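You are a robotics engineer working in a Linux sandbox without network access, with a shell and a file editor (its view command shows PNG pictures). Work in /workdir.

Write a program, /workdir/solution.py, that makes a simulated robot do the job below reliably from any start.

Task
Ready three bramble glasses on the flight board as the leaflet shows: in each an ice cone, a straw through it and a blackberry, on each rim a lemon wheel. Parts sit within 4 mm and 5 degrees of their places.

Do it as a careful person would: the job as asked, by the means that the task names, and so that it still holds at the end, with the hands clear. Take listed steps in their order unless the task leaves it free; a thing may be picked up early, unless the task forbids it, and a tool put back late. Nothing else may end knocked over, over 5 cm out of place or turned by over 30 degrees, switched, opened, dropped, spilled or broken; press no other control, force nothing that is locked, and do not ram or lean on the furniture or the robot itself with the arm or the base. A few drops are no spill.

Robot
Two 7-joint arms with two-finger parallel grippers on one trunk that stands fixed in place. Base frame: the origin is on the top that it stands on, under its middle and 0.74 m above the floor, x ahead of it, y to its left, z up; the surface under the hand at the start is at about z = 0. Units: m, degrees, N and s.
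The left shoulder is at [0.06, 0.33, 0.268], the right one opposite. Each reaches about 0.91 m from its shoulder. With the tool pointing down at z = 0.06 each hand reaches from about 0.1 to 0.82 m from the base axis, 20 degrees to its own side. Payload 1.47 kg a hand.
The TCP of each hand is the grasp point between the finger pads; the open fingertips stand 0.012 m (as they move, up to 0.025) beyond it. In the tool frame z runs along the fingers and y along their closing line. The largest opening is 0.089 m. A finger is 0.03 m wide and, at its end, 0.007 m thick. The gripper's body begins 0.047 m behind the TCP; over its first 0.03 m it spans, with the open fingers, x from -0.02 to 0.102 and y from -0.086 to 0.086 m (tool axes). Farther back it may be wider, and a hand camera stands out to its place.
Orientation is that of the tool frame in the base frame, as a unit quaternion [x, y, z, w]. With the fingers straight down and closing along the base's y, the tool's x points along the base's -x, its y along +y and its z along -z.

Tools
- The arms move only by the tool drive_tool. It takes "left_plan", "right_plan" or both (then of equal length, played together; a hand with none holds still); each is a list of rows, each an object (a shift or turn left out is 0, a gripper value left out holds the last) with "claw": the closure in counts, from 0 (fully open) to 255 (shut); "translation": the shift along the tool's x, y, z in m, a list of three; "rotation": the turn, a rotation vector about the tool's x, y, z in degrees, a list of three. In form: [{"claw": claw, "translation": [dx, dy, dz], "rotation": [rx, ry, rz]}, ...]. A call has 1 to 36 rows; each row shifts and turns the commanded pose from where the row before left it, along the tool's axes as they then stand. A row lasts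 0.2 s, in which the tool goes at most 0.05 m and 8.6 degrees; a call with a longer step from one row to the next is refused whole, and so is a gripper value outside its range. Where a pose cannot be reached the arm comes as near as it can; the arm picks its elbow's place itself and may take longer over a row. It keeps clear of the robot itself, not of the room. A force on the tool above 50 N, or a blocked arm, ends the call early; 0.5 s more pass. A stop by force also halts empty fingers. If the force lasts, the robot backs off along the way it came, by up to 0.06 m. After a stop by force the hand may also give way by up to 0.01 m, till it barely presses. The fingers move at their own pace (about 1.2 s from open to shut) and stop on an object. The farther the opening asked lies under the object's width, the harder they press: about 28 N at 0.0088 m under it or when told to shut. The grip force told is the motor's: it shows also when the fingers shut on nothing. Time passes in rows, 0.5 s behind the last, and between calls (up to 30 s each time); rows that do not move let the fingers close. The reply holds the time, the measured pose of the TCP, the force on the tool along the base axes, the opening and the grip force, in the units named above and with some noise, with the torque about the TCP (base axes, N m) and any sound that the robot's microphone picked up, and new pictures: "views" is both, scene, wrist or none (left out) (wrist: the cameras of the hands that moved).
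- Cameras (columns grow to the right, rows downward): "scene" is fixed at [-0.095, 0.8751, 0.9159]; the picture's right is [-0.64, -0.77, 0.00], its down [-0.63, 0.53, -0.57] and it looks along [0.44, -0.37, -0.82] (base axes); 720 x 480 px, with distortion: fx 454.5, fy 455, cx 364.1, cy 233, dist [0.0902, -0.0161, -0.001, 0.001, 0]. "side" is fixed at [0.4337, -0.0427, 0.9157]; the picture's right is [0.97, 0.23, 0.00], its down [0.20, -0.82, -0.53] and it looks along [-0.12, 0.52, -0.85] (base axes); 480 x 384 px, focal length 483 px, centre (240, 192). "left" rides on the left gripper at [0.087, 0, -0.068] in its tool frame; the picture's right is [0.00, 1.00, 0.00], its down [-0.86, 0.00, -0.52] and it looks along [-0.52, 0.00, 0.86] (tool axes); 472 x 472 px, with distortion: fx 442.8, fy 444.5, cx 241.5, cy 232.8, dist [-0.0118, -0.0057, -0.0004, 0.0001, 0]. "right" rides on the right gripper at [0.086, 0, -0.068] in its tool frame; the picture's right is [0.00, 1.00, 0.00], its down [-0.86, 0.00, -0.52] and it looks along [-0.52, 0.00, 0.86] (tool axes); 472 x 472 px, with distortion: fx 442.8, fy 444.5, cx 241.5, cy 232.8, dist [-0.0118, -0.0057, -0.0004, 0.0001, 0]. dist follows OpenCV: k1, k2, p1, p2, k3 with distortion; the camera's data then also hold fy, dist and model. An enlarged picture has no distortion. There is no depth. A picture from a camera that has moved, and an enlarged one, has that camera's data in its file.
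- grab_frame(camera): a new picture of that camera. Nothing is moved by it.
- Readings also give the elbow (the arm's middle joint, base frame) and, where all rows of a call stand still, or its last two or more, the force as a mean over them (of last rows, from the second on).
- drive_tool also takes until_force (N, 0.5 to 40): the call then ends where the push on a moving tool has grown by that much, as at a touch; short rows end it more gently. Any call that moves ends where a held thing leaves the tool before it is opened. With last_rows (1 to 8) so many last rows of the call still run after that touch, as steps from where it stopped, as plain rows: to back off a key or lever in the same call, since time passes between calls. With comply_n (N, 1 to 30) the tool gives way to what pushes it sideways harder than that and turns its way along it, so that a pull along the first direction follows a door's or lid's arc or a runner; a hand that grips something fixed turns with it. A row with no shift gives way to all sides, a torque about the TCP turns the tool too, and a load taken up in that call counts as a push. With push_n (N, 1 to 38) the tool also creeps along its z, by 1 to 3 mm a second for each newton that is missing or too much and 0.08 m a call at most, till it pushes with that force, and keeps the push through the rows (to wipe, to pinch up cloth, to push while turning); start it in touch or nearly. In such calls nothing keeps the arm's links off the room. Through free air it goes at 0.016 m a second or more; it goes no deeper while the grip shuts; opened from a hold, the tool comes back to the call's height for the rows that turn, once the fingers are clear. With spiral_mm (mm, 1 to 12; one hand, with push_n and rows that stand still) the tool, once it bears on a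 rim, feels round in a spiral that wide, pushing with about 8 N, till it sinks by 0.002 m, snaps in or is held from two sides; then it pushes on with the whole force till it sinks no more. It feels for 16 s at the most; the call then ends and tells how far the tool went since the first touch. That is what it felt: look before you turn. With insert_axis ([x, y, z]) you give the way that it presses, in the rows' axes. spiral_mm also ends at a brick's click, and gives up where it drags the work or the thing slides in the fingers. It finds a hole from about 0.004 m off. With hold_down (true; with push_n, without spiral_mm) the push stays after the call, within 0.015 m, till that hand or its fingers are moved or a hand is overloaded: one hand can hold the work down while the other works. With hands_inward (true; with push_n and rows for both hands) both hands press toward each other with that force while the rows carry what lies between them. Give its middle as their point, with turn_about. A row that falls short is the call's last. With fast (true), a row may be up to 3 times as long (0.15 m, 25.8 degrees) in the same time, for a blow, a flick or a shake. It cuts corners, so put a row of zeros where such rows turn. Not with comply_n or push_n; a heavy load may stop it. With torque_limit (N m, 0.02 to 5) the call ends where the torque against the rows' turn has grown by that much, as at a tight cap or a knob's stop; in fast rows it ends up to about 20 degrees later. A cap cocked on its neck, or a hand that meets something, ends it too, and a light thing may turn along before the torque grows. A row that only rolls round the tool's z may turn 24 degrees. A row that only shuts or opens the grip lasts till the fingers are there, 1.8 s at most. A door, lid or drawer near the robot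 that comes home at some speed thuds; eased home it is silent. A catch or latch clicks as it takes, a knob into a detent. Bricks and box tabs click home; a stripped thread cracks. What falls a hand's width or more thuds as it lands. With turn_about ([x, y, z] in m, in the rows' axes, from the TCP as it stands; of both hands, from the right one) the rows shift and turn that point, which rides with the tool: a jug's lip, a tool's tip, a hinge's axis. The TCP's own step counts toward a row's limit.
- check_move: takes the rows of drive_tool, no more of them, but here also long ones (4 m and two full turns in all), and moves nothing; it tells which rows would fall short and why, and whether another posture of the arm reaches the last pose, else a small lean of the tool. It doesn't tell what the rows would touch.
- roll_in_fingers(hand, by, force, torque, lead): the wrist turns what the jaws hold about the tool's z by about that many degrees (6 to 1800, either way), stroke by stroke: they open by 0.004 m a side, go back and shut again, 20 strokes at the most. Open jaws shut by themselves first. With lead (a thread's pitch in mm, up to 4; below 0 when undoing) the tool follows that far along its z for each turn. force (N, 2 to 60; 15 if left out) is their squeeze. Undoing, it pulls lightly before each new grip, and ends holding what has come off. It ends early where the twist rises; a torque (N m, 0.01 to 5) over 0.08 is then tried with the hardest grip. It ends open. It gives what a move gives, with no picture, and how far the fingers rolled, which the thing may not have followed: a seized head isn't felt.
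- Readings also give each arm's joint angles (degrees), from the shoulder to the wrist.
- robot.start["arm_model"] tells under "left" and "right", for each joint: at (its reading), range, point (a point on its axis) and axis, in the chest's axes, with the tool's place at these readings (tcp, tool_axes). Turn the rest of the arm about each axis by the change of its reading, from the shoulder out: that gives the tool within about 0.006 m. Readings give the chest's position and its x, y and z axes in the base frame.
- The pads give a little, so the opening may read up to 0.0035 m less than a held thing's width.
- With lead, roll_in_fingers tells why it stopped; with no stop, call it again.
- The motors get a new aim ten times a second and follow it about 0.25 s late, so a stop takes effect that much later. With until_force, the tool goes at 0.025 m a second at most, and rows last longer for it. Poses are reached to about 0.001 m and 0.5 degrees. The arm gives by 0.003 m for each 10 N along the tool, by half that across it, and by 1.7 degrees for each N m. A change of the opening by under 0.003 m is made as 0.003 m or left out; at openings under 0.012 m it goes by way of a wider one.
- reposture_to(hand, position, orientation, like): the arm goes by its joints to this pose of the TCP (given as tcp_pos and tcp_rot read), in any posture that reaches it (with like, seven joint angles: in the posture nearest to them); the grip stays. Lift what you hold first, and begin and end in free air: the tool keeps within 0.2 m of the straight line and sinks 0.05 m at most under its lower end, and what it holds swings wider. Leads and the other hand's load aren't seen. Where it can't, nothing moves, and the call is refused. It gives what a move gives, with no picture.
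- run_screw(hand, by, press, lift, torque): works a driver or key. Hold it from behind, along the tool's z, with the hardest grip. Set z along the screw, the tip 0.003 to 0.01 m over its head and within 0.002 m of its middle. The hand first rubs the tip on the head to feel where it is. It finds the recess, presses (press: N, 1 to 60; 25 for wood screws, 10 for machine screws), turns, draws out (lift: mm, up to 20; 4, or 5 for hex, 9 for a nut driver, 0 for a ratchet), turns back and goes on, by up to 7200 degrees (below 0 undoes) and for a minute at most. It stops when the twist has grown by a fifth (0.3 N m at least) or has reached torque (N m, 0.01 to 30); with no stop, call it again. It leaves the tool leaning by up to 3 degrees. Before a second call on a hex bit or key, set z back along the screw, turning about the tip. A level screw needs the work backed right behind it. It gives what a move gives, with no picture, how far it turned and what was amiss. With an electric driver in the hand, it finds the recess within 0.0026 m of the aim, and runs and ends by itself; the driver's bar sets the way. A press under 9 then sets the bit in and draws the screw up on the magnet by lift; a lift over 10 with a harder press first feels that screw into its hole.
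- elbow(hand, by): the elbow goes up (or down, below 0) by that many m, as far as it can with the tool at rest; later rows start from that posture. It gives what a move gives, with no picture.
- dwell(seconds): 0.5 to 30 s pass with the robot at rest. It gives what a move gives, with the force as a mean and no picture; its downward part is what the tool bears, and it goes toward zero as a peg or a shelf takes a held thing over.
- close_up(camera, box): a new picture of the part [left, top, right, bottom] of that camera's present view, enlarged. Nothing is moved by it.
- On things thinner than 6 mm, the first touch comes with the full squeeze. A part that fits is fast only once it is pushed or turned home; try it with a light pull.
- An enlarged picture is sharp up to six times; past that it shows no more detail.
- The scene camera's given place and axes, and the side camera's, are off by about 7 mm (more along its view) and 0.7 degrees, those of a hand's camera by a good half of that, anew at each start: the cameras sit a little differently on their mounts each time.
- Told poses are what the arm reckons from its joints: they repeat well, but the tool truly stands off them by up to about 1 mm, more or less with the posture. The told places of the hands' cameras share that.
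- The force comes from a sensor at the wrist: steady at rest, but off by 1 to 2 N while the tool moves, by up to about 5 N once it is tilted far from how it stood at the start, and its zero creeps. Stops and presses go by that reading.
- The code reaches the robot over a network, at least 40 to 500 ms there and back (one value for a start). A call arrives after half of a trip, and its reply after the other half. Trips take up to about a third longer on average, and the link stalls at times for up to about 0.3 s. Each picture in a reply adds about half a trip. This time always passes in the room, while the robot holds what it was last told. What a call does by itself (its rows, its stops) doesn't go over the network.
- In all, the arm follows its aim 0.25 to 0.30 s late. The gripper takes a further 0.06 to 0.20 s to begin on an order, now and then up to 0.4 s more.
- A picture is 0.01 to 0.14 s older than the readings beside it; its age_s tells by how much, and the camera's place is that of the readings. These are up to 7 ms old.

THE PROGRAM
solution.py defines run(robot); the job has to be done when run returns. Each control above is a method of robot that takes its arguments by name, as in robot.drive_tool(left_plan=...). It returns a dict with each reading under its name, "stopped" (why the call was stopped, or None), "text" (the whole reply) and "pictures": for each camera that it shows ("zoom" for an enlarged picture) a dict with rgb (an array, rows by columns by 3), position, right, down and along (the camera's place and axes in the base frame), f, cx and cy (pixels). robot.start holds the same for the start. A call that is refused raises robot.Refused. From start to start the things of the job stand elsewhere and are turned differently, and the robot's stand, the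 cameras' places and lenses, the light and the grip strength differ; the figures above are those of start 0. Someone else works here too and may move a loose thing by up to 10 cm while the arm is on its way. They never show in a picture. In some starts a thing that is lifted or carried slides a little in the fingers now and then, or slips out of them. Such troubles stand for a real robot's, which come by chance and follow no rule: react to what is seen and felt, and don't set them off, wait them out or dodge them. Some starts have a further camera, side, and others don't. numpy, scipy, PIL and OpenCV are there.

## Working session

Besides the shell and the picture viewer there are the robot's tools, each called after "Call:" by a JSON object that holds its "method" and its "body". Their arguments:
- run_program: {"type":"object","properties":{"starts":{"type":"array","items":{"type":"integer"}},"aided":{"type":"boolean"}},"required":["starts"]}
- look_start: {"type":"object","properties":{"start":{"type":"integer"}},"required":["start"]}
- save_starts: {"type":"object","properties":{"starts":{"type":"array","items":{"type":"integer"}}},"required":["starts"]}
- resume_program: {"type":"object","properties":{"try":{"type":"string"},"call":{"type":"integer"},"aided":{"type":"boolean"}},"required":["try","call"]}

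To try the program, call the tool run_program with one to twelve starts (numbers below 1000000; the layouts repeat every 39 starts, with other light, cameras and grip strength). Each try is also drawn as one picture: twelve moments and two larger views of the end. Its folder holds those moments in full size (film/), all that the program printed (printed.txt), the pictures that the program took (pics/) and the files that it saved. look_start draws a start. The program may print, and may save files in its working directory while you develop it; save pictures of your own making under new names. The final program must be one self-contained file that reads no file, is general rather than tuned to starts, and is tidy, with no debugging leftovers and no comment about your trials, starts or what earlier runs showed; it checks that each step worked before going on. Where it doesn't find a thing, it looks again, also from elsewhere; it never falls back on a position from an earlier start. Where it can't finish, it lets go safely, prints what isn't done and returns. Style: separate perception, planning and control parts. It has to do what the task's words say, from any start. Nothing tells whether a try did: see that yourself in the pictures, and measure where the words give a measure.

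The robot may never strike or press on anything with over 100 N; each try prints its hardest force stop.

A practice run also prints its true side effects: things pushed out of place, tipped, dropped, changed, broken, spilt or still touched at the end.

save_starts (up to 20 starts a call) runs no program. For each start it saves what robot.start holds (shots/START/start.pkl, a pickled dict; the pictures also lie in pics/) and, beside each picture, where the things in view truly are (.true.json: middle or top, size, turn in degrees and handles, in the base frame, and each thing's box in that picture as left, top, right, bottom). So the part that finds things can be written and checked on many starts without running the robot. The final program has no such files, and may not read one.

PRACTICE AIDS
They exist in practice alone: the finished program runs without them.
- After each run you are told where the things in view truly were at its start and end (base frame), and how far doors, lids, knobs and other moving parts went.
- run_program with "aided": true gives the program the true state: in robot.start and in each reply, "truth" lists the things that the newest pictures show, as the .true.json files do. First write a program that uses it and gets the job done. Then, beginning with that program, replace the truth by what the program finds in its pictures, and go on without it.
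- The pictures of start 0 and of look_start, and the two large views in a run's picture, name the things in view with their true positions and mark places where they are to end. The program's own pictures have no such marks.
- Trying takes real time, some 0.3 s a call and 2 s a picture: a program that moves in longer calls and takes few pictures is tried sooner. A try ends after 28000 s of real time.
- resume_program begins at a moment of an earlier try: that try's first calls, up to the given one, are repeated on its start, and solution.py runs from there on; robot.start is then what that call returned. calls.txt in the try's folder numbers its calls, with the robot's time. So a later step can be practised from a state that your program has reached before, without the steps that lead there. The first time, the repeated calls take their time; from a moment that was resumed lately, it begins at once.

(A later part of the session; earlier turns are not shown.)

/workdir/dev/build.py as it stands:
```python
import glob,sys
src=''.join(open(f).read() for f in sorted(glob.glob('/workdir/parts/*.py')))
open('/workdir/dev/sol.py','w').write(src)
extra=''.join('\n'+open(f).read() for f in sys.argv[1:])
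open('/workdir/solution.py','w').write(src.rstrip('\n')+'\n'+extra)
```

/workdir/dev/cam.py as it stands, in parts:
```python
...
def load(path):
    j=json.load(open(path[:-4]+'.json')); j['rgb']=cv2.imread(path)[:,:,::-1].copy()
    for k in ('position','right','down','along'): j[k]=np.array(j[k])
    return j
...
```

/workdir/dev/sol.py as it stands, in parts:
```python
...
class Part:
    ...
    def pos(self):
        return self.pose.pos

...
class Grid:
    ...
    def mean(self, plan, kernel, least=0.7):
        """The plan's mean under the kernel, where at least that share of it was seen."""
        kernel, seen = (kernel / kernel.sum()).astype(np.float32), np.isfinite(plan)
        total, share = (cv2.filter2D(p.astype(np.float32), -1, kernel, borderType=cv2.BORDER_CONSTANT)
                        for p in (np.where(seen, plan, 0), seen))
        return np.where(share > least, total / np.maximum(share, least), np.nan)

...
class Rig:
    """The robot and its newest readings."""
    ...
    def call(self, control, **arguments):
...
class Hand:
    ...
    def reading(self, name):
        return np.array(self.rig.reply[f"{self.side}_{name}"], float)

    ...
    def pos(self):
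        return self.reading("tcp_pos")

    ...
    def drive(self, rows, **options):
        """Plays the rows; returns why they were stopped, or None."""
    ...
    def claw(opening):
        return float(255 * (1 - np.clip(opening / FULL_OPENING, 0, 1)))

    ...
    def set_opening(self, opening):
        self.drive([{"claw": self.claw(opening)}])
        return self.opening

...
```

Call:
{"method": "resume_program", "body": {"try": "083_start127", "call": 1171}}

```text
start 127: the program ran to its end; ended at 1596 s after 2 calls; force stops 1, the hardest at 50 N; side effects: fl berry2 broken; fl dish is still touched; picture: runs/085_start127/film.png
truly, at the start (base frame, m): flight board middle [0.291, 0.016, 0.009], turned -103.0 degrees; serving glass middle [0.085, 0.206, 0.048], turned 173.0 degrees; ice cone middle [0.268, -0.225, 0.054], turned -89.0 degrees; purple straw middle [0.231, -0.319, 0.088], turned -99.0 degrees; garnish blackberry middle [0.461, -0.006, 0.013], turned -15.0 degrees; lemon wheel middle [0.469, 0.164, 0.032], turned -17.0 degrees; serving glass middle [0.427, 0.394, 0.048], turned 110.0 degrees; ice cone middle [0.358, -0.224, 0.054], turned -19.0 degrees; purple straw middle [0.275, -0.326, 0.088], turned -99.0 degrees; garnish blackberry middle [0.456, -0.051, 0.013], turned -6.0 degrees; lemon wheel middle [0.456, 0.121, 0.032], turned -17.0 degrees; serving glass middle [0.246, 0.358, 0.048], turned 73.0 degrees; ice cone middle [0.448, -0.222, 0.054], turned 51.0 degrees; purple straw middle [0.32, -0.334, 0.088], turned -99.0 degrees; garnish blackberry middle [0.452, -0.097, 0.013], turned 3.0 degrees; lemon wheel middle [0.443, 0.078, 0.032], turned -17.0 degrees
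truly, at the end (base frame, m): flight board middle [0.291, 0.016, 0.009], turned -103.0 degrees; serving glass middle [0.292, 0.016, 0.059], turned 33.0 degrees; ice cone middle [0.292, 0.017, 0.076], turned -57.0 degrees; purple straw middle [0.315, 0.123, 0.106], turned -37.0 degrees; garnish blackberry middle [0.297, 0.141, 0.086], turned 50.0 degrees; lemon wheel middle [0.28, -0.127, 0.105], turned -69.0 degrees; serving glass middle [0.266, -0.091, 0.059], turned 22.0 degrees; ice cone middle [0.316, 0.123, 0.076], turned 33.0 degrees; purple straw middle [0.291, 0.017, 0.106], turned -7.0 degrees; garnish blackberry middle [0.273, 0.034, 0.087], turned 45.0 degrees; lemon wheel middle [0.306, -0.02, 0.105], turned -69.0 degrees; serving glass middle [0.317, 0.123, 0.059], turned 16.0 degrees; ice cone middle [0.263, -0.09, 0.076], turned 33.0 degrees; purple straw middle [0.264, -0.091, 0.106], turned -157.0 degrees; garnish blackberry middle [0.453, -0.098, 0.013], turned 1.0 degrees; lemon wheel middle [0.331, 0.086, 0.105], turned -69.0 degrees
clock: 1593.6
right_tcp_pos: [0.4548, -0.1012, 0.0341]
right_tcp_rot: [0.678, 0.688, 0.183, -0.184]
right_wrist_force: [0.0, -0.5, 1.5]
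right_mean force: [-0.22, -0.28, 0.22]
right_moment: [0.09, 0.01, 0.01]
right_opening: 0.0212
right_finger_force: 0.1
right_joint angles: [26.0, 16.2, -3.2, 135.8, 63.8, 32.2, -124.4]
right_elbow: [0.1801, -0.2751, 0.5348]
right joints allow a turn about the tool's z of: [300.0, -50.0]
stops so far: 1, the hardest at 50 N
stopped in row 1 (right hand): the held thing left the tool; the commanded pose is now the measured one
0.0212 0.1 [0.0, -0.4, -0.2] [0.4548, -0.1013, 0.0341]
0.0212 0.0 [-0.2, -0.4, -0.3] [0.4548, -0.1013, 0.0341]
```

Call:
{"method": "resume_program", "body": {"try": "083_start127", "call": 1134}}

```text
start 127: the program ran to its end; ended at 1539 s after 2 calls; force stops 1, the hardest at 50 N; side effects: fl berry2 is still touched; picture: runs/086_start127/film.png
truly, at the start (base frame, m): flight board middle [0.291, 0.016, 0.009], turned -103.0 degrees; serving glass middle [0.085, 0.206, 0.048], turned 173.0 degrees; ice cone middle [0.268, -0.225, 0.054], turned -89.0 degrees; purple straw middle [0.231, -0.319, 0.088], turned -99.0 degrees; garnish blackberry middle [0.461, -0.006, 0.013], turned -15.0 degrees; lemon wheel middle [0.469, 0.164, 0.032], turned -17.0 degrees; serving glass middle [0.427, 0.394, 0.048], turned 110.0 degrees; ice cone middle [0.358, -0.224, 0.054], turned -19.0 degrees; purple straw middle [0.275, -0.326, 0.088], turned -99.0 degrees; garnish blackberry middle [0.456, -0.051, 0.013], turned -6.0 degrees; lemon wheel middle [0.456, 0.121, 0.032], turned -17.0 degrees; serving glass middle [0.246, 0.358, 0.048], turned 73.0 degrees; ice cone middle [0.448, -0.222, 0.054], turned 51.0 degrees; purple straw middle [0.32, -0.334, 0.088], turned -99.0 degrees; garnish blackberry middle [0.452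, -0.097, 0.013], turned 3.0 degrees; lemon wheel middle [0.443, 0.078, 0.032], turned -17.0 degrees
truly, at the end (base frame, m): flight board middle [0.291, 0.016, 0.009], turned -103.0 degrees; serving glass middle [0.292, 0.016, 0.059], turned 33.0 degrees; ice cone middle [0.292, 0.017, 0.076], turned -57.0 degrees; purple straw middle [0.315, 0.123, 0.106], turned -37.0 degrees; garnish blackberry middle [0.297, 0.141, 0.086], turned 50.0 degrees; lemon wheel middle [0.28, -0.127, 0.105], turned -69.0 degrees; serving glass middle [0.266, -0.091, 0.059], turned 22.0 degrees; ice cone middle [0.316, 0.123, 0.076], turned 33.0 degrees; purple straw middle [0.291, 0.017, 0.106], turned -7.0 degrees; garnish blackberry middle [0.273, 0.034, 0.087], turned 45.0 degrees; lemon wheel middle [0.306, -0.02, 0.105], turned -69.0 degrees; serving glass middle [0.317, 0.123, 0.059], turned 16.0 degrees; ice cone middle [0.263, -0.09, 0.076], turned 33.0 degrees; purple straw middle [0.264, -0.091, 0.106], turned -157.0 degrees; garnish blackberry middle [0.453, -0.097, 0.013], turned 2.0 degrees; lemon wheel middle [0.331, 0.086, 0.105], turned -69.0 degrees
clock: 1536.7
right_tcp_pos: [0.4545, -0.1008, 0.0343]
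right_tcp_rot: [0.677, 0.688, 0.183, -0.186]
right_wrist_force: [0.2, -0.3, 0.2]
right_mean force: [0.24, -0.28, -0.07]
right_moment: [0.11, -0.04, 0.0]
right_opening: 0.0223
right_finger_force: 1.1
right_joint angles: [26.3, 16.2, -3.5, 135.7, 63.7, 32.4, -124.3]
right_elbow: [0.1801, -0.2741, 0.5348]
right joints allow a turn about the tool's z of: [300.0, -50.0]
stops so far: 1, the hardest at 50 N
0.0223 0.9 [0.2, -0.2, 0.1] [0.4545, -0.1008, 0.0343]
0.0223 0.8 [0.2, -0.3, 0.1] [0.4545, -0.1008, 0.0343]
```

```bash
cd /workdir; stat -c '%y %n' runs/084_start127/solution.py runs/084_start127/film.png runs/085_start127/* runs/086_start127/* | cut -c12-19,36-; grep -h "closed" runs/07[2-9]*/log.txt runs/08*/log.txt | grep "t=" | awk '{print $3,$5,$8}' | sort -k2 -n | awk '{printf "%s/%s/%s ",$1,$2,$3}'; echo; cat dev/berrytest2.py | head -60
```

```text
12:05:15 runs/084_start127/solution.py
00:00:00 runs/084_start127/film.png
00:00:00 runs/085_start127/calls.txt
12:52:56 runs/085_start127/film
00:00:00 runs/085_start127/film.png
12:52:09 runs/085_start127/printed.txt
12:31:13 runs/085_start127/solution.py
00:00:00 runs/086_start127/calls.txt
13:15:32 runs/086_start127/film
00:00:00 runs/086_start127/film.png
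13:14:44 runs/086_start127/printed.txt
12:54:16 runs/086_start127/solution.py
22.4/0.3/-30 22.4/0.3/-30 22.3/0.4/-30 22.3/0.4/-30 22.3/0.4/15 22.4/0.4/30 22.6/0.4/15 22.2/0.5/-15 22.4/0.5/-30 22.4/0.5/15 22.5/0.5/-15 22.0/0.6/-30 22.0/0.6/-30 22.0/0.6/-45 22.1/0.6/-15 22.3/0.6/-15 22.3/0.6/-15 22.4/0.6/-15 22.4/0.6/-15 22.4/0.6/-30 22.4/0.6/-30 22.4/0.6/-30 22.4/0.6/45 22.6/0.6/15 21.6/0.7/-30 22.0/0.7/-30 22.0/0.7/-30 22.0/0.7/-30 22.1/0.7/-30 22.1/0.7/-45 22.3/0.7/-15 22.4/0.7/-15 22.4/0.7/-30 22.4/0.7/30 22.4/0.7/45 22.9/0.7/-30 22.0/0.8/-0 22.0/0.8/-30 22.0/0.8/-30 22.0/0.8/-30 22.0/0.8/-45 22.1/0.8/-30 22.2/0.8/-15 22.3/0.8/-30 22.4/0.8/-15 22.4/0.8/-30 22.4/0.8/-30 22.4/0.8/15 22.4/0.8/30 22.5/0.8/-30 22.5/0.8/-30 22.8/0.8/-30 21.9/0.9/-30 21.9/0.9/-30 22.0/0.9/-30 22.0/0.9/-30 22.0/0.9/-30 22.1/0.9/-30 22.3/0.9/-30 22.4/0.9/-15 22.4/0.9/-30 22.4/0.9/-30 22.4/0.9/-30 22.5/0.9/-30 22.6/0.9/-15 22.8/0.9/-30 22.9/0.9/30 21.2/1.0/-15 21.9/1.0/-30 22.3/1.0/-30 22.3/1.0/-30 22.4/1.0/-15 22.4/1.0/-30 22.4/1.0/-30 22.4/1.0/-30 22.4/1.0/-30 22.4/1.0/15 22.4/1.0/15 22.5/1.0/-15 22.6/1.0/30 22.9/1.0/-30 19.7/1.1/-15 21.5/1.1/-30 21.9/1.1/-30 21.9/1.1/-31 22.0/1.1/-30 22.0/1.1/-30 22.0/1.1/-30 22.2/1.1/-15 22.2/1.1/-30 22.3/1.1/-15 22.3/1.1/-15 22.4/1.1/-15 22.4/1.1/-15 22.4/1.1/-30 22.4/1.1/30 22.4/1.1/30 22.4/1.1/45 22.6/1.1/15 21.8/1.2/-45 22.0/1.2/-30 22.0/1.2/30 22.1/1.2/-30 22.1/1.2/-30 22.2/1.2/-14 22.4/1.2/-30 22.4/1.2/-30 22.4/1.2/-30 22.5/1.2/-15 22.5/1.2/-15 21.6/1.3/-15 21.6/1.3/-30 22.0/1.3/-15 22.0/1.3/-30 22.1/1.3/-30 22.3/1.3/-15 22.3/1.3/15 22.4/1.3/-15 22.4/1.3/30 22.4/1.3/30 21.6/1.4/-30 21.9/1.4/-30 22.0/1.4/-30 22.1/1.4/-15 22.1/1.4/-30 22.3/1.4/-30 22.3/1.4/-30 22.5/1.4/-30 22.0/1.5/-30 22.4/1.6/-15 22.4/1.8/-30 
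def run(robot):
    j=Job(robot); j.idle.arm.park(); w=j.worker; w.scout.survey(); hand,arm,H=w.hand,w.arm,w.handler; rng=np.random.default_rng(0)
    def mean(n=4):
        v=[]
        for _ in range(n): r=robot.dwell(seconds=.5); v.append(r['left_finger_force'])
        return np.mean(v),np.std(v),r['left_opening']
    for k,b in enumerate(j.scene.stocked(BERRY)):
        if k==2: b.pose=Pose(b.pos,rot_z(np.pi/2)@b.pose.rot)
        spots=Spots(BERRY,[b.pose]); P=j.scene.posts([b]); sp=[replace(arm.space(),posts=P)]*2
        H.approach(b,plan_pick(b,spots,*sp,hand.posture)); out=[]
        for ask in np.arange(23,15,-.5):
            hand.set_opening(ask/1000+.006); hand.set_opening(ask/1000); m=mean(); out.append('%.1f>%.1f:%.1f'%(ask,m[2]*1000,m[0]))
            if m[0]>4: break
        print(*out); hand.set_opening(.036); hand.move(hand.pos+.09*UP)
```

```bash
cd /workdir; cat > dev/exp15.py <<'P'

def run(robot):
    h = Hand(Rig(robot), "right")
    def readings(n):
        v = [h.squeeze]
        for _ in range(n):
            h.rig.call("dwell", seconds=0.5); v.append(h.squeeze)
        return "%.1f: %s mean %.2f F %s" % (h.opening * 1000, v, np.mean(v), h.reading("wrist_force"))
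    print(readings(12))
    step, wide, too_wide = 0.001, 0.0229 + 0.013, 0.0223
    for _ in range(25):
        h.drive([{"claw": h.claw(wide - 0.01 * (k % 2 == 0)), "translation": [0, 0, 0.0002 * (-1) ** k]} for k in range(6)])
        rests = np.array([h.set_opening(wide - less) for less in (0.001, 0.005, 0.009, 0.004)])
        phase = np.angle(np.exp(2j * np.pi * rests / step).mean()) / (2 * np.pi)
        aim = step * (np.floor(too_wide / step - 0.1 - phase) + phase)
        print("rests", (rests * 1000).round(1), "aim %.2f" % (aim * 1000), "z %.1f" % (h.pos[2] * 1000), end=" ")
        if aim > too_wide - 0.55 * step:
            try: h.set_opening(aim + 0.35 * step)
            except Dropped: print("DROPPED", readings(3)); return
            too_wide = aim
            print(readings(8), end="")
        print()
P
python3 dev/build.py dev/exp15.py
```

```text
(no output)
```

Call:
{"method": "resume_program", "body": {"try": "083_start127", "call": 1134}}

```text
start 127: the program ran to its end; ended at 1821 s after 191 calls; force stops 0; side effects: none; picture: runs/087_start127/film.png
truly, at the start (base frame, m): flight board middle [0.291, 0.016, 0.009], turned -103.0 degrees; serving glass middle [0.085, 0.206, 0.048], turned 173.0 degrees; ice cone middle [0.268, -0.225, 0.054], turned -89.0 degrees; purple straw middle [0.231, -0.319, 0.088], turned -99.0 degrees; garnish blackberry middle [0.461, -0.006, 0.013], turned -15.0 degrees; lemon wheel middle [0.469, 0.164, 0.032], turned -17.0 degrees; serving glass middle [0.427, 0.394, 0.048], turned 110.0 degrees; ice cone middle [0.358, -0.224, 0.054], turned -19.0 degrees; purple straw middle [0.275, -0.326, 0.088], turned -99.0 degrees; garnish blackberry middle [0.456, -0.051, 0.013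], turned -6.0 degrees; lemon wheel middle [0.456, 0.121, 0.032], turned -17.0 degrees; serving glass middle [0.246, 0.358, 0.048], turned 73.0 degrees; ice cone middle [0.448, -0.222, 0.054], turned 51.0 degrees; purple straw middle [0.32, -0.334, 0.088], turned -99.0 degrees; garnish blackberry middle [0.452, -0.097, 0.013], turned 3.0 degrees; lemon wheel middle [0.443, 0.078, 0.032], turned -17.0 degrees
truly, at the end (base frame, m): flight board middle [0.291, 0.016, 0.009], turned -103.0 degrees; serving glass middle [0.292, 0.016, 0.059], turned 33.0 degrees; ice cone middle [0.292, 0.017, 0.076], turned -57.0 degrees; purple straw middle [0.315, 0.123, 0.106], turned -37.0 degrees; garnish blackberry middle [0.297, 0.141, 0.086], turned 50.0 degrees; lemon wheel middle [0.28, -0.127, 0.105], turned -69.0 degrees; serving glass middle [0.266, -0.091, 0.059], turned 22.0 degrees; ice cone middle [0.316, 0.123, 0.076], turned 33.0 degrees; purple straw middle [0.291, 0.017, 0.106], turned -7.0 degrees; garnish blackberry middle [0.273, 0.034, 0.087], turned 45.0 degrees; lemon wheel middle [0.306, -0.02, 0.105], turned -69.0 degrees; serving glass middle [0.317, 0.123, 0.059], turned 16.0 degrees; ice cone middle [0.263, -0.09, 0.076], turned 33.0 degrees; purple straw middle [0.264, -0.091, 0.106], turned -157.0 degrees; garnish blackberry middle [0.453, -0.1, 0.013], turned 1.0 degrees; lemon wheel middle [0.331, 0.086, 0.105], turned -69.0 degrees
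22.3: [1.1, 0.9, 0.8, 0.2, 0.6, 1.0, 1.1, 1.1, 0.9, 0.6, 0.9, 1.2, 0.7] mean 0.85 F [ 0.  -0.3  0.2]
rests [35.6 31.  26.6 31.7] aim 21.68 z 34.0 
rests [36.4 31.3 27.4 32. ] aim 21.32 z 33.9 
rests [36.  31.3 27.4 32. ] aim 22.17 z 33.9 22.3: [0.4, 0.2, 1.2, 0.6, 1.2, 0.4, 0.8, 0.1, 0.7] mean 0.62 F [ 0.3 -0.6  0.2]
rests [36.  31.3 27.4 32. ] aim 21.17 z 34.0 
rests [36.  31.3 27.4 32. ] aim 21.17 z 34.0 
rests [35.6 30.2 26.3 31.7] aim 21.45 z 34.0 
rests [35.6 30.2 26.3 31.7] aim 21.45 z 34.0 
rests [35.6 30.2 26.6 31.7] aim 21.60 z 34.0 
rests [36.  31.  26.6 32. ] aim 21.96 z 34.0 22.7: [3.3, 0.1, 0.0, 0.0, 0.1, 0.0, 0.1, 0.1, 0.1] mean 0.42 F [ 0.2 -0.6 -0.7]
rests [36.  31.3 27.4 32. ] aim 21.17 z 34.0 
rests [36.  31.3 27.4 32. ] aim 21.17 z 34.1 
rests [36.  31.3 27.4 32. ] aim 21.17 z 34.1 
rests [36.  31.  26.6 32. ] aim 20.96 z 34.0 
rests [35.6 30.2 27.7 31.7] aim 21.65 z 34.0 22.3: [0.0, 0.1, 0.1, 0.0, 0.1, 0.1, 0.1, 0.1, 0.1] mean 0.08 F [ 0.3 -0.5 -0.8]
rests [36.  31.  26.6 32. ] aim 20.96 z 34.0 
rests [36.  31.  26.3 31.7] aim 21.00 z 34.0 
rests [35.6 30.2 26.3 31.7] aim 21.45 z 34.1 21.6: [1.3, 0.0, 0.2, 0.1, 0.1, 0.1, 0.1, 0.0, 0.0] mean 0.21 F [1.7 0.5 1.7]
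rests [35.6 30.2 26.3 31.7] aim 20.45 z 33.8 
rests [36.4 31.3 27.4 32.4] aim 20.38 z 33.8 
rests [36.  31.3 27.4 32. ] aim 21.17 z 33.8 21.2: [0.0, 0.2, 0.1, 0.1, 0.0, 0.1, 0.0, 0.0, 0.0] mean 0.06 F [-0.1 -1.1  0.5]
rests [36.4 31.3 27.4 32.4] aim 20.38 z 33.8 
rests [36.4 31.3 27.4 32.4] aim 20.38 z 33.8 
rests [36.  31.  26.6 32. ] aim 20.96 z 33.9 20.9: [0.0, 0.1, 0.0, 0.1, 0.6, 0.2, 0.0, 0.0, 0.0] mean 0.11 F [-0.6 -1.4  3.2]
rests [36.  31.  26.6 32. ] aim 19.96 z 33.8 
rests [36.  31.  26.6 32. ] aim 19.96 z 33.8
```

```bash
cd /workdir; python3 - <<'P'
import cv2,numpy as np
ims=[cv2.imread(f'runs/{r}_start127/film.png')[600:,760:1160] for r in ('086','087','085')]
cv2.imwrite('dev/v.jpg',np.hstack([cv2.resize(i[150:400,75:325],(530,530),interpolation=cv2.INTER_CUBIC) for i in ims]))
P
ls runs/087_start127/film runs/087_start127/pics 2>/dev/null | head -20
```

```text
runs/087_start127/film:
00_1535s.png
01_1535s.png
02_1616s.png
03_1616s.png
04_1616s.png
05_1702s.png
06_1702s.png
07_1792s.png
08_1792s.png
09_1792s.png
10_1821s.png
11_1821s.png
```

View /workdir/dev/v.jpg

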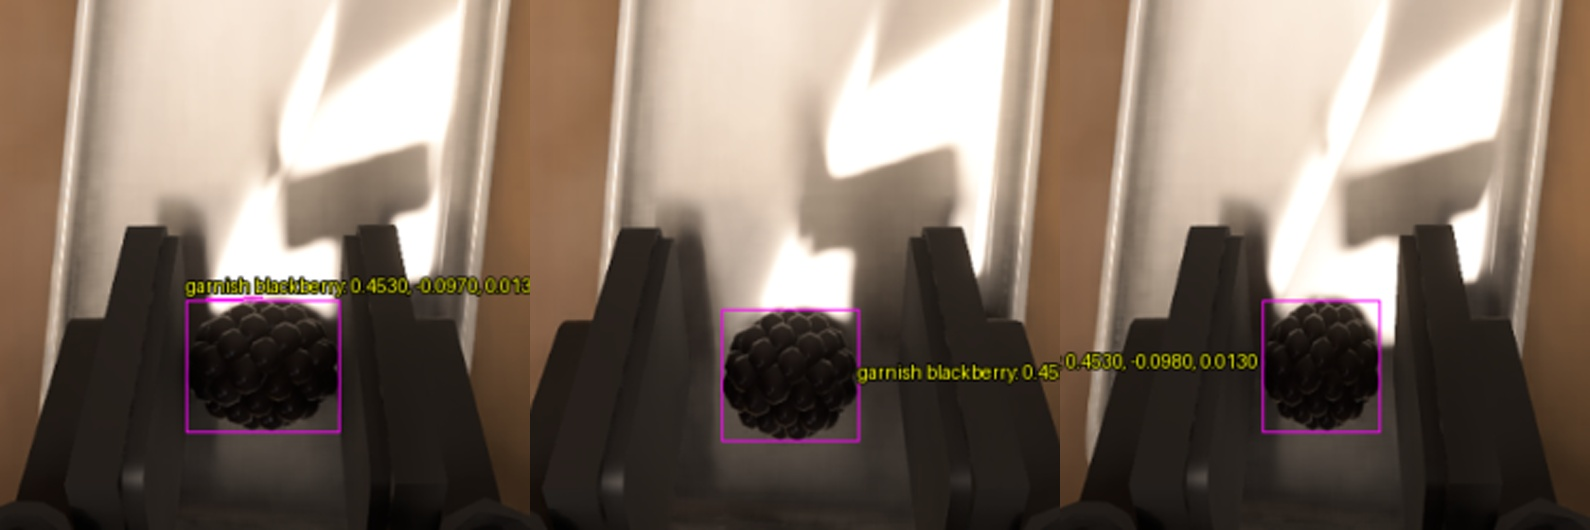

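```bash
cd /workdir; python3 - <<'P'
import pickle,glob,numpy as np
R=pickle.load(open('runs/082_start104/rec.pkl','rb'))
print([t for t in R[-1]['truth'] if 'berry' in t['name']][:1])
from collections import Counter
for f in sorted(glob.glob('runs/0[5-8]*/rec.pkl')):
    try: R=pickle.load(open(f,'rb'))
    except Exception: continue
    if not R or not isinstance(R[0],dict) or 'truth' not in R[0]: continue
    S=Counter(tuple(t['size']) for r in R for t in r['truth'] if 'berry' in t['name'])
    if len(S)>1: print(f[5:-8],dict(S))
P
grep -l "22.0>" runs/*/printed.txt | head; grep -l "broken" runs/*/printed.txt | head
```

```text
[{'name': 'garnish blackberry', 'centre': [0.129, 0.19, 0.085], 'size': [0.022, 0.019, 0.018], 'yaw': 89.0, 'tilt': 34, 'foot_top_z': [0.07, 0.1]}]
runs/064_start12/printed.txt
runs/064_start43/printed.txt
```

```bash
cd /workdir; cat runs/064_start12/printed.txt runs/064_start43/printed.txt | cut -c1-330; ls runs | grep -E "^06[2-9]" | tr '\n' ' '; for f in runs/06[3-8]*/printed.txt; do echo "# $f"; head -c 700 $f; done | head -70 | cut -c1-300
```

```text
23.0>23.0:0.1 22.5>22.3:0.4 22.0>22.3:0.3 21.5>22.0:0.9 21.0>21.6:1.5 20.5>21.6:2.2 20.0>21.2:2.4 19.5>20.9:3.7 19.0>20.9:3.0 18.5>20.2:3.7 18.0>19.4:3.8 17.5>19.1:4.4
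23.0>22.7:0.2 22.5>22.7:0.0 22.0>22.0:0.7 21.5>21.6:1.4 21.0>21.6:1.8 20.5>21.2:2.2 20.0>21.2:2.5 19.5>21.2:2.5 19.0>20.5:3.9 18.5>20.2:4.2
23.0>22.7:0.1 22.5>22.7:0.1 22.0>21.6:0.0 21.5>21.6:0.1 21.0>20.9:0.1 20.5>20.9:0.1 20.0>19.4:0.1 19.5>19.4:0.0 19.0>18.7:0.2 18.5>18.7:0.1 18.0>18.4:1.0 17.5>18.0:1.7 17.0>17.6:2.1 16.5>17.6:2.5 16.0>17.6:2.7 15.5>17.3:3.7
23.0>23.1:0.1 22.5>22.8:0.5 22.0>22.1:0.8 21.5>21.8:0.9 21.0>21.1:2.2 20.5>21.1:2.2 20.0>21.1:2.5 19.5>20.7:2.3 19.0>20.4:3.3 18.5>19.7:3.5 18.0>19.7:2.9 17.5>19.0:4.0 17.0>18.7:4.2
23.0>23.5:0.0 22.5>22.4:0.1 22.0>22.4:0.1 21.5>22.1:1.2 21.0>21.8:1.4 20.5>21.1:1.9 20.0>21.1:2.2 19.5>20.7:2.5 19.0>20.4:3.6 18.5>20.1:3.9 18.0>19.7:4.2
23.0>23.1:0.1 22.5>22.4:0.7 22.0>22.4:0.2 21.5>22.1:0.9 21.0>21.8:1.0 20.5>21.1:1.9 20.0>21.1:2.4 19.5>20.7:2.5 19.0>20.4:3.9 18.5>20.1:4.3
062_start43 062_start61 063_start2 063_start43 064_start12 064_start2 064_start43 064_start7 065_start11 065_start13 065_start73 065_start74 066_start16 066_start18 066_start19 066_start20 066_start21 066_start23 067_start16 068_start24 068_start25 068_start27 068_start28 068_start29 068_start30 069_start30 069_start31 069_start32 069_start33 069_start36 069_start37 # runs/063_start2/printed.txt
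free (np.float64(0.05), np.float64(0.07071067811865477), 0.0888)
[]
[]
23.08>23.1:0.09(0.1) 22.85>22.8:0.09(0.1) 22.75>22.8:0.05(0.1) 22.52>22.4:0.03(0.0) 22.28>22.4:0.34(0.2) 22.08>22.4:0.39(0.2) 21.85>22.4:1.01(0.3) 21.52>22.1:1.05(0.4) 21.20>21.5:1.25(0.2) 21.08>21.5:1.04(0.2) 20.85>21.5:1.09(0.4) 20.52>21.1:1.40(0.2) 20.28>21.1:1.83(0.3)
23.08>23.1:0.06(0.0) 22.94>22.8:0.06(0.1) 22.85>22.8:0.05(0.1) 22.52>22.4:0.04(0.0) 22.28>22.4:0.06(0.0) 22.08>22.4:0.44(0.3) 21.85>22.4:0.91(0.1) 21.68>22.4:0.81(0.3) 21.52>22.1:1.10(0.3) 21.28>22.1:1.21(0.1) 21.08>21.5:1.24(0.3) 20.94>21.5:0.95(0.4)
23.08>23.1:0.04(0.0) 22.85>22.8:0.08(0.1) 22.52>22.4:0.03(0.0) 22.28>22.4:0.23(0.1) 22.08>22.4:0.55(0.3)# runs/063_start43/printed.txt
free (np.float64(0.025), np.float64(0.04330127018922194), 0.0887)
[]
[]
22.95>22.8:0.05(0.1) 22.78>22.8:0.33(0.1) 22.54>22.8:0.80(0.3) 22.30>22.8:1.01(0.2) 22.12>22.4:0.76(0.3) 21.95>22.4:1.06(0.3) 21.78>22.1:0.84(0.4) 21.54>22.1:1.08(0.3) 21.30>22.1:1.05(0.4) 21.12>21.8:1.31(0.3) 20.95>21.8:1.19(0.3)
22.95>22.8:0.04(0.0) 22.78>22.8:0.30(0.2) 22.54>22.8:0.47(0.2) 22.30>22.8:0.75(0.3) 22.12>22.4:0.95(0.3)
22.95>22.8:0.01(0.0) 22.78>22.8:0.06(0.0) 22.54>22.4:0.40(0.2) 22.30>22.4:0.43(0.3) 22.12>22.4:0.98(0.1) 21.95>22.4:0.99(0.3) 21.78>22.4:0.98(0.2) 21.54>22.1:1.01(0.3) 21.30>21.8:0.96(0.2) 21.12>21.8:1.15(0.2)
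# runs/064_start12/printed.txt
23.0>23.0:0.1 22.5>22.3:0.4 22.0>22.3:0.3 21.5>22.0:0.9 21.0>21.6:1.5 20.5>21.6:2.2 20.0>21.2:2.4 19.5>20.9:3.7 19.0>20.9:3.0 18.5>20.2:3.7 18.0>19.4:3.8 17.5>19.1:4.4
23.0>22.7:0.2 22.5>22.7:0.0 22.0>22.0:0.7 21.5>21.6:1.4 21.0>21.6:1.8 20.5>21.2:2.2 20.0>21.2:2.5 19.5>21.2:2.5 19.0>20.5:3.9 18.5>20.2:4.2
23.0>22.7:0.1 22.5>22.7:0.1 22.0>21.6:0.0 21.5>21.6:0.1 21.0>20.9:0.1 20.5>20.9:0.1 20.0>19.4:0.1 19.5>19.4:0.0 19.0>18.7:0.2 18.5>18.7:0.1 18.0>18.4:1.0 17.5>18.0:1.7 17.0>17.6:2.1 16.5>17.6:2.5 16.0>17.6:2.7 15.5>17.3:3.7
# runs/064_start2/printed.txt
Traceback (most recent call last):
  File "solution.py", line 2859, in run
    hand.set_opening(ask/1000+.006); hand.set_opening(ask/1000); m=mean(); out.append('%.1f>%.1f:%.1f'%(ask,m[2]*1000,m[0]))
                                     ~~~~~~~~~~~~~~~~^^^^^^^^^^
  File "solution.py", line 1858, in set_opening
    self.drive([{"claw": self.claw(opening)}])
    ~~~~~~~~~~^^^^^^^^^^^^^^^^^^^^^^^^^^^^^^^^
  File "solution.py", line 1788, in drive
    stopped = self.rig.call("drive_# runs/064_start43/printed.txt
23.0>23.1:0.1 22.5>22.8:0.5 22.0>22.1:0.8 21.5>21.8:0.9 21.0>21.1:2.2 20.5>21.1:2.2 20.0>21.1:2.5 19.5>20.7:2.3 19.0>20.4:3.3 18.5>19.7:3.5 18.0>19.7:2.9 17.5>19.0:4.0 17.0>18.7:4.2
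23.0>23.5:0.0 22.5>22.4:0.1 22.0>22.4:0.1 21.5>22.1:1.2 21.0>21.8:1.4 20.5>21.1:1.9 20.0>21.1:2.2 19.5>20.7:2.5 19.0>20.4:3.6 18.5>20.1:3.9 18.0>19.7:4.2
23.0>23.1:0.1 22.5>22.4:0.7 22.0>22.4:0.2 21.5>22.1:0.9 21.0>21.8:1.0 20.5>21.1:1.9 20.0>21.1:2.4 19.5>20.7:2.5 19.0>20.4:3.9 18.5>20.1:4.3
# runs/064_start7/printed.txt
Traceback (most recent call last):
  File "solution.py", line 2859, in run
    hand.set_opening(ask/1000+.006); hand.set_opening(ask/1000); m=mean(); out.append('%.1f>%.1f:%.1f'%(ask,m[2]*1000,m[0]))
                                     ~~~~~~~~~~~~~~~~^^^^^^^^^^
  File "solution.py", line 1858, in set_opening
    self.drive([{"claw": self.claw(opening)}])
    ~~~~~~~~~~^^^^^^^^^^^^^^^^^^^^^^^^^^^^^^^^
  File "solution.py", line 1788, in drive
    stopped = self.rig.call("drive_# runs/065_start11/printed.txt
1 [0.3 0.2] [ 0. -1.] | 1 [0.8 0.3] [ 1. -1.] | 0 [-0.1  0.7] [0. 0.] | 0 [-0.2  0.5] [0. 0.] | -1 [-0.5 -1.8] [-1. -2.] | -1 [ 0.1 -0.1] [-0. -0.] | -1 [-0.   0.3] [-0. -0.] | All three glasses are ready.
# runs/065_start13/printed.txt
1 [-0.2  0.6] [-1. -1.] | 1 [ 0.7 -0.4] [-0. -0.] | 0 [ 0.  -2.3] [-1. -1.] | 0 [-0.1  0.4] [-1.  1.] | 0 [0.  0.5] [-1.  1.] | -1 [-0.6 -1.6] [-1. -0.] | -1 [-0.6 -1.4] [-2.  1.] | -1 [ 0.4 -0.7] [0. 1.] | -1 [ 0.5 -0.6] [0. 1.] | All three glasses are ready.
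# runs/065_start73/printed.txt
-1 [0.2 1.4] [-1.  1.] | -1 [ 1.3 -0.2] [-0. -0.] | -1 [-1.1 -0.2] [-1. -0.] | -1 [0.7 0.2] [-0.  1.] | 0 [ 1.  -0.6] [0. 0.] | 0 [-0.6 -0.5] [-1.  0.] | 0 [-0.3 -0.3] [-1.  0.] | 1 [-0.6 -1.8] [-1. -1.] | 1 [1.2 0.6] [0. 1.] | 1 [-0.  -0.4] [-1.  0.] | 1 [ 0.1 -0.5] [-1.  0.] | All three glasses ar
# runs/065_start74/printed.txt
1 [-0.9 -1.3] [-1. -1.] | 1 [0.3 0.8] [0. 1.] | 1 [0.5 0.7] [0. 1.] | 0 [ 0.2 -1.8] [ 0. -1.] | 0 [0.7 0.4] [1. 1.] | 0 [0.7 0.4] [1. 1.] | -1 [ 0.8 -1.5] [ 1. -1.] | -1 [0.3 0.5] [-0.  1.] | -1 [0.3 0.5] [0. 1.] | All three glasses are ready.
# runs/066_start16/printed.txt
Not done: the blackberry of seat 3 is not seen to be in its place.
# runs/066_start18/printed.txt
All three glasses are ready.
# runs/066_start19/printed.txt
All three glasses are ready.
# runs/066_start20/printed.txt
All three glasses are ready.
# runs/066_start21/printed.txt
All three glasses are ready.
# runs/066_start23/printed.txt
All three glasses are ready.
# runs/067_start16/printed.txt
[0.2603, 0.036, 0.1375] [0.123, -0.5617, 0.3677] 0.022 0.0887
held [('glass', [288.0, 18.0, 59.0], 0, 111.0), (' cone', [286.0, 19.0, 76.0], 0, 71.0), ('berry', [265.0, 33.0, 118.0], 15, 60.0)]
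```

```bash
cd /workdir; cat dev/berrytest.py; cat runs/063_start2/printed.txt | cut -c1-420; ls dev/exp1[0-3].py; head -c 1500 dev/exp12.py; for r in runs/05[7-9]* runs/060* runs/061* runs/07[0-1]* runs/07[6-8]*; do echo "# $r $(head -c 160 $r/printed.txt | tr '\n' ' ')"; done | cut -c1-200
```

```text
def run(robot):
    j=Job(robot); j.idle.arm.park(); w=j.worker; w.scout.survey(); hand,arm,H=w.hand,w.arm,w.handler; rng=np.random.default_rng(0)
    _so=Hand.set_opening; TR=[]
    def so(s,o):
        r=_so(s,o)
        if r<.0245: TR.append('%.2f:%.1f'%(r*1000,s.squeeze))
        return r
    Hand.set_opening=so
    for trial in range(14):
        B=j.scene.stocked(BERRY)
        if not B: break
        b=B[0]; spots=Spots(BERRY,[b.pose]); P=j.scene.posts([b]); TR.clear()
        try:
            H.take(b,spots,(P,P)); F=[hand.squeeze]; home=hand.posture; p0=hand.pos
            line='%d %s | lean %.0f'%(trial,' '.join(TR),np.degrees(np.arcsin(-hand.rot[2,0])))
            for k in range(6):
                pos=np.array([rng.uniform(.15,.3),j.scene.board.pos[1]+rng.uniform(-.1,.2),.3])
                st=[Stand(tool_axes(t,rng.uniform(-.7,.7)),[pos]) for t in rng.uniform(0,6.3,4)]
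                b.pose=hand.pose@H.held
                try: arm.go_to_best(st,load=b)
                except NoWay: continue
                F.append(hand.squeeze)
                if hand.squeeze<.25:
                    H.sight_load(hand.view())
            print(line,np.round(F,1).tolist()); H.put_back()
        except Dropped:
            print(line,np.round(F,1).tolist(),'DROPPED'); H.load=None; hand.set_opening(.036)
        except Setback as e:
            print(trial,'setback',e); H.load=None; hand.set_opening(.036); hand.move(hand.pos+.08*UP); j.scene.forget(b)
free (np.float64(0.05), np.float64(0.07071067811865477), 0.0888)
[]
[]
23.08>23.1:0.09(0.1) 22.85>22.8:0.09(0.1) 22.75>22.8:0.05(0.1) 22.52>22.4:0.03(0.0) 22.28>22.4:0.34(0.2) 22.08>22.4:0.39(0.2) 21.85>22.4:1.01(0.3) 21.52>22.1:1.05(0.4) 21.20>21.5:1.25(0.2) 21.08>21.5:1.04(0.2) 20.85>21.5:1.09(0.4) 20.52>21.1:1.40(0.2) 20.28>21.1:1.83(0.3)
23.08>23.1:0.06(0.0) 22.94>22.8:0.06(0.1) 22.85>22.8:0.05(0.1) 22.52>22.4:0.04(0.0) 22.28>22.4:0.06(0.0) 22.08>22.4:0.44(0.3) 21.85>22.4:0.91(0.1) 21.68>22.4:0.81(0.3) 21.52>22.1:1.10(0.3) 21.28>22.1:1.21(0.1) 21.08>21.5:1.24(0.3) 20.94>21.5:0.95(0.4)
23.08>23.1:0.04(0.0) 22.85>22.8:0.08(0.1) 22.52>22.4:0.03(0.0) 22.28>22.4:0.23(0.1) 22.08>22.4:0.55(0.3) 21.85>22.4:1.05(0.3) 21.68>22.4:1.10(0.2) 21.52>22.1:1.08(0.3) 21.28>22.1:0.99(0.5) 21.08>21.5:0.99(0.3) 20.85>21.5:1.19(0.2) 20.52>21.1:1.74(0.3) 20.28>21.1:1.86(0.2)
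dev/exp10.py
dev/exp11.py
dev/exp12.py
dev/exp13.py
def run(robot):
    q=np.radians(robot.start['left_joint angles']); print(np.degrees(q), robot.start['left_elbow'], robot.start['text'][:300])
    c,r=arm_balls('left',q[None],hand_balls(.05)); i=np.argmin(c[0,:,0]-r); print(i,c[0,i]*1000,r[i],(c[0,i,0]-r[i]))
# runs/057_start43 All three glasses are ready. 
# runs/057_start61 All three glasses are ready. 
# runs/057_start73 All three glasses are ready. 
# runs/057_start74 All three glasses are ready. 
# runs/058_start73 [136.7, -60.4, -33.0, 117.6, -27.9, 124.8, 7.3] [0.2491, 0.469, 0.4511] [0.1943, 0.1581, 0.3982] clock: 1517.5 left_tcp_pos: [0.1943, 0.1581, 0.3982] left_tcp_r
# runs/059_start73 Not done: the ice cone of seat 1 is missing; the straw of seat 1 is missing; the lemon wheel of seat 1 is missing; the blackberry of seat 1 is missing; the lemo
# runs/060_start0 1102 Counter({0: 1095, 1: 7}) 
# runs/061_start43 Not done: the blackberry of seat 3 is missing. 
# runs/061_start61 Not done: the blackberry of seat 3 is missing. 
# runs/061_start73 All three glasses are ready. 
# runs/061_start74 All three glasses are ready. 
# runs/070_start31 left held [(' cone', [244, 24, 76], 0, -29.0), ('berry', [271, 23, 86], 23, 94.0), ('glass', [244, 23, 59], 0, -138.0)] turned 8 F [-0.2, -0.2, 1.0] [(' cone', 
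# runs/071_start31 right held [(' cone', [244, 24, 76], 0, -29.0), ('berry', [271, 23, 86], 23, 94.0), ('glass', [244, 23, 59], 0, -138.0)] turned 8 F [-0.5, -0.2, 0.3] [(' cone',
# runs/076_start86 
# runs/077_start86 
# runs/078_start86 
```

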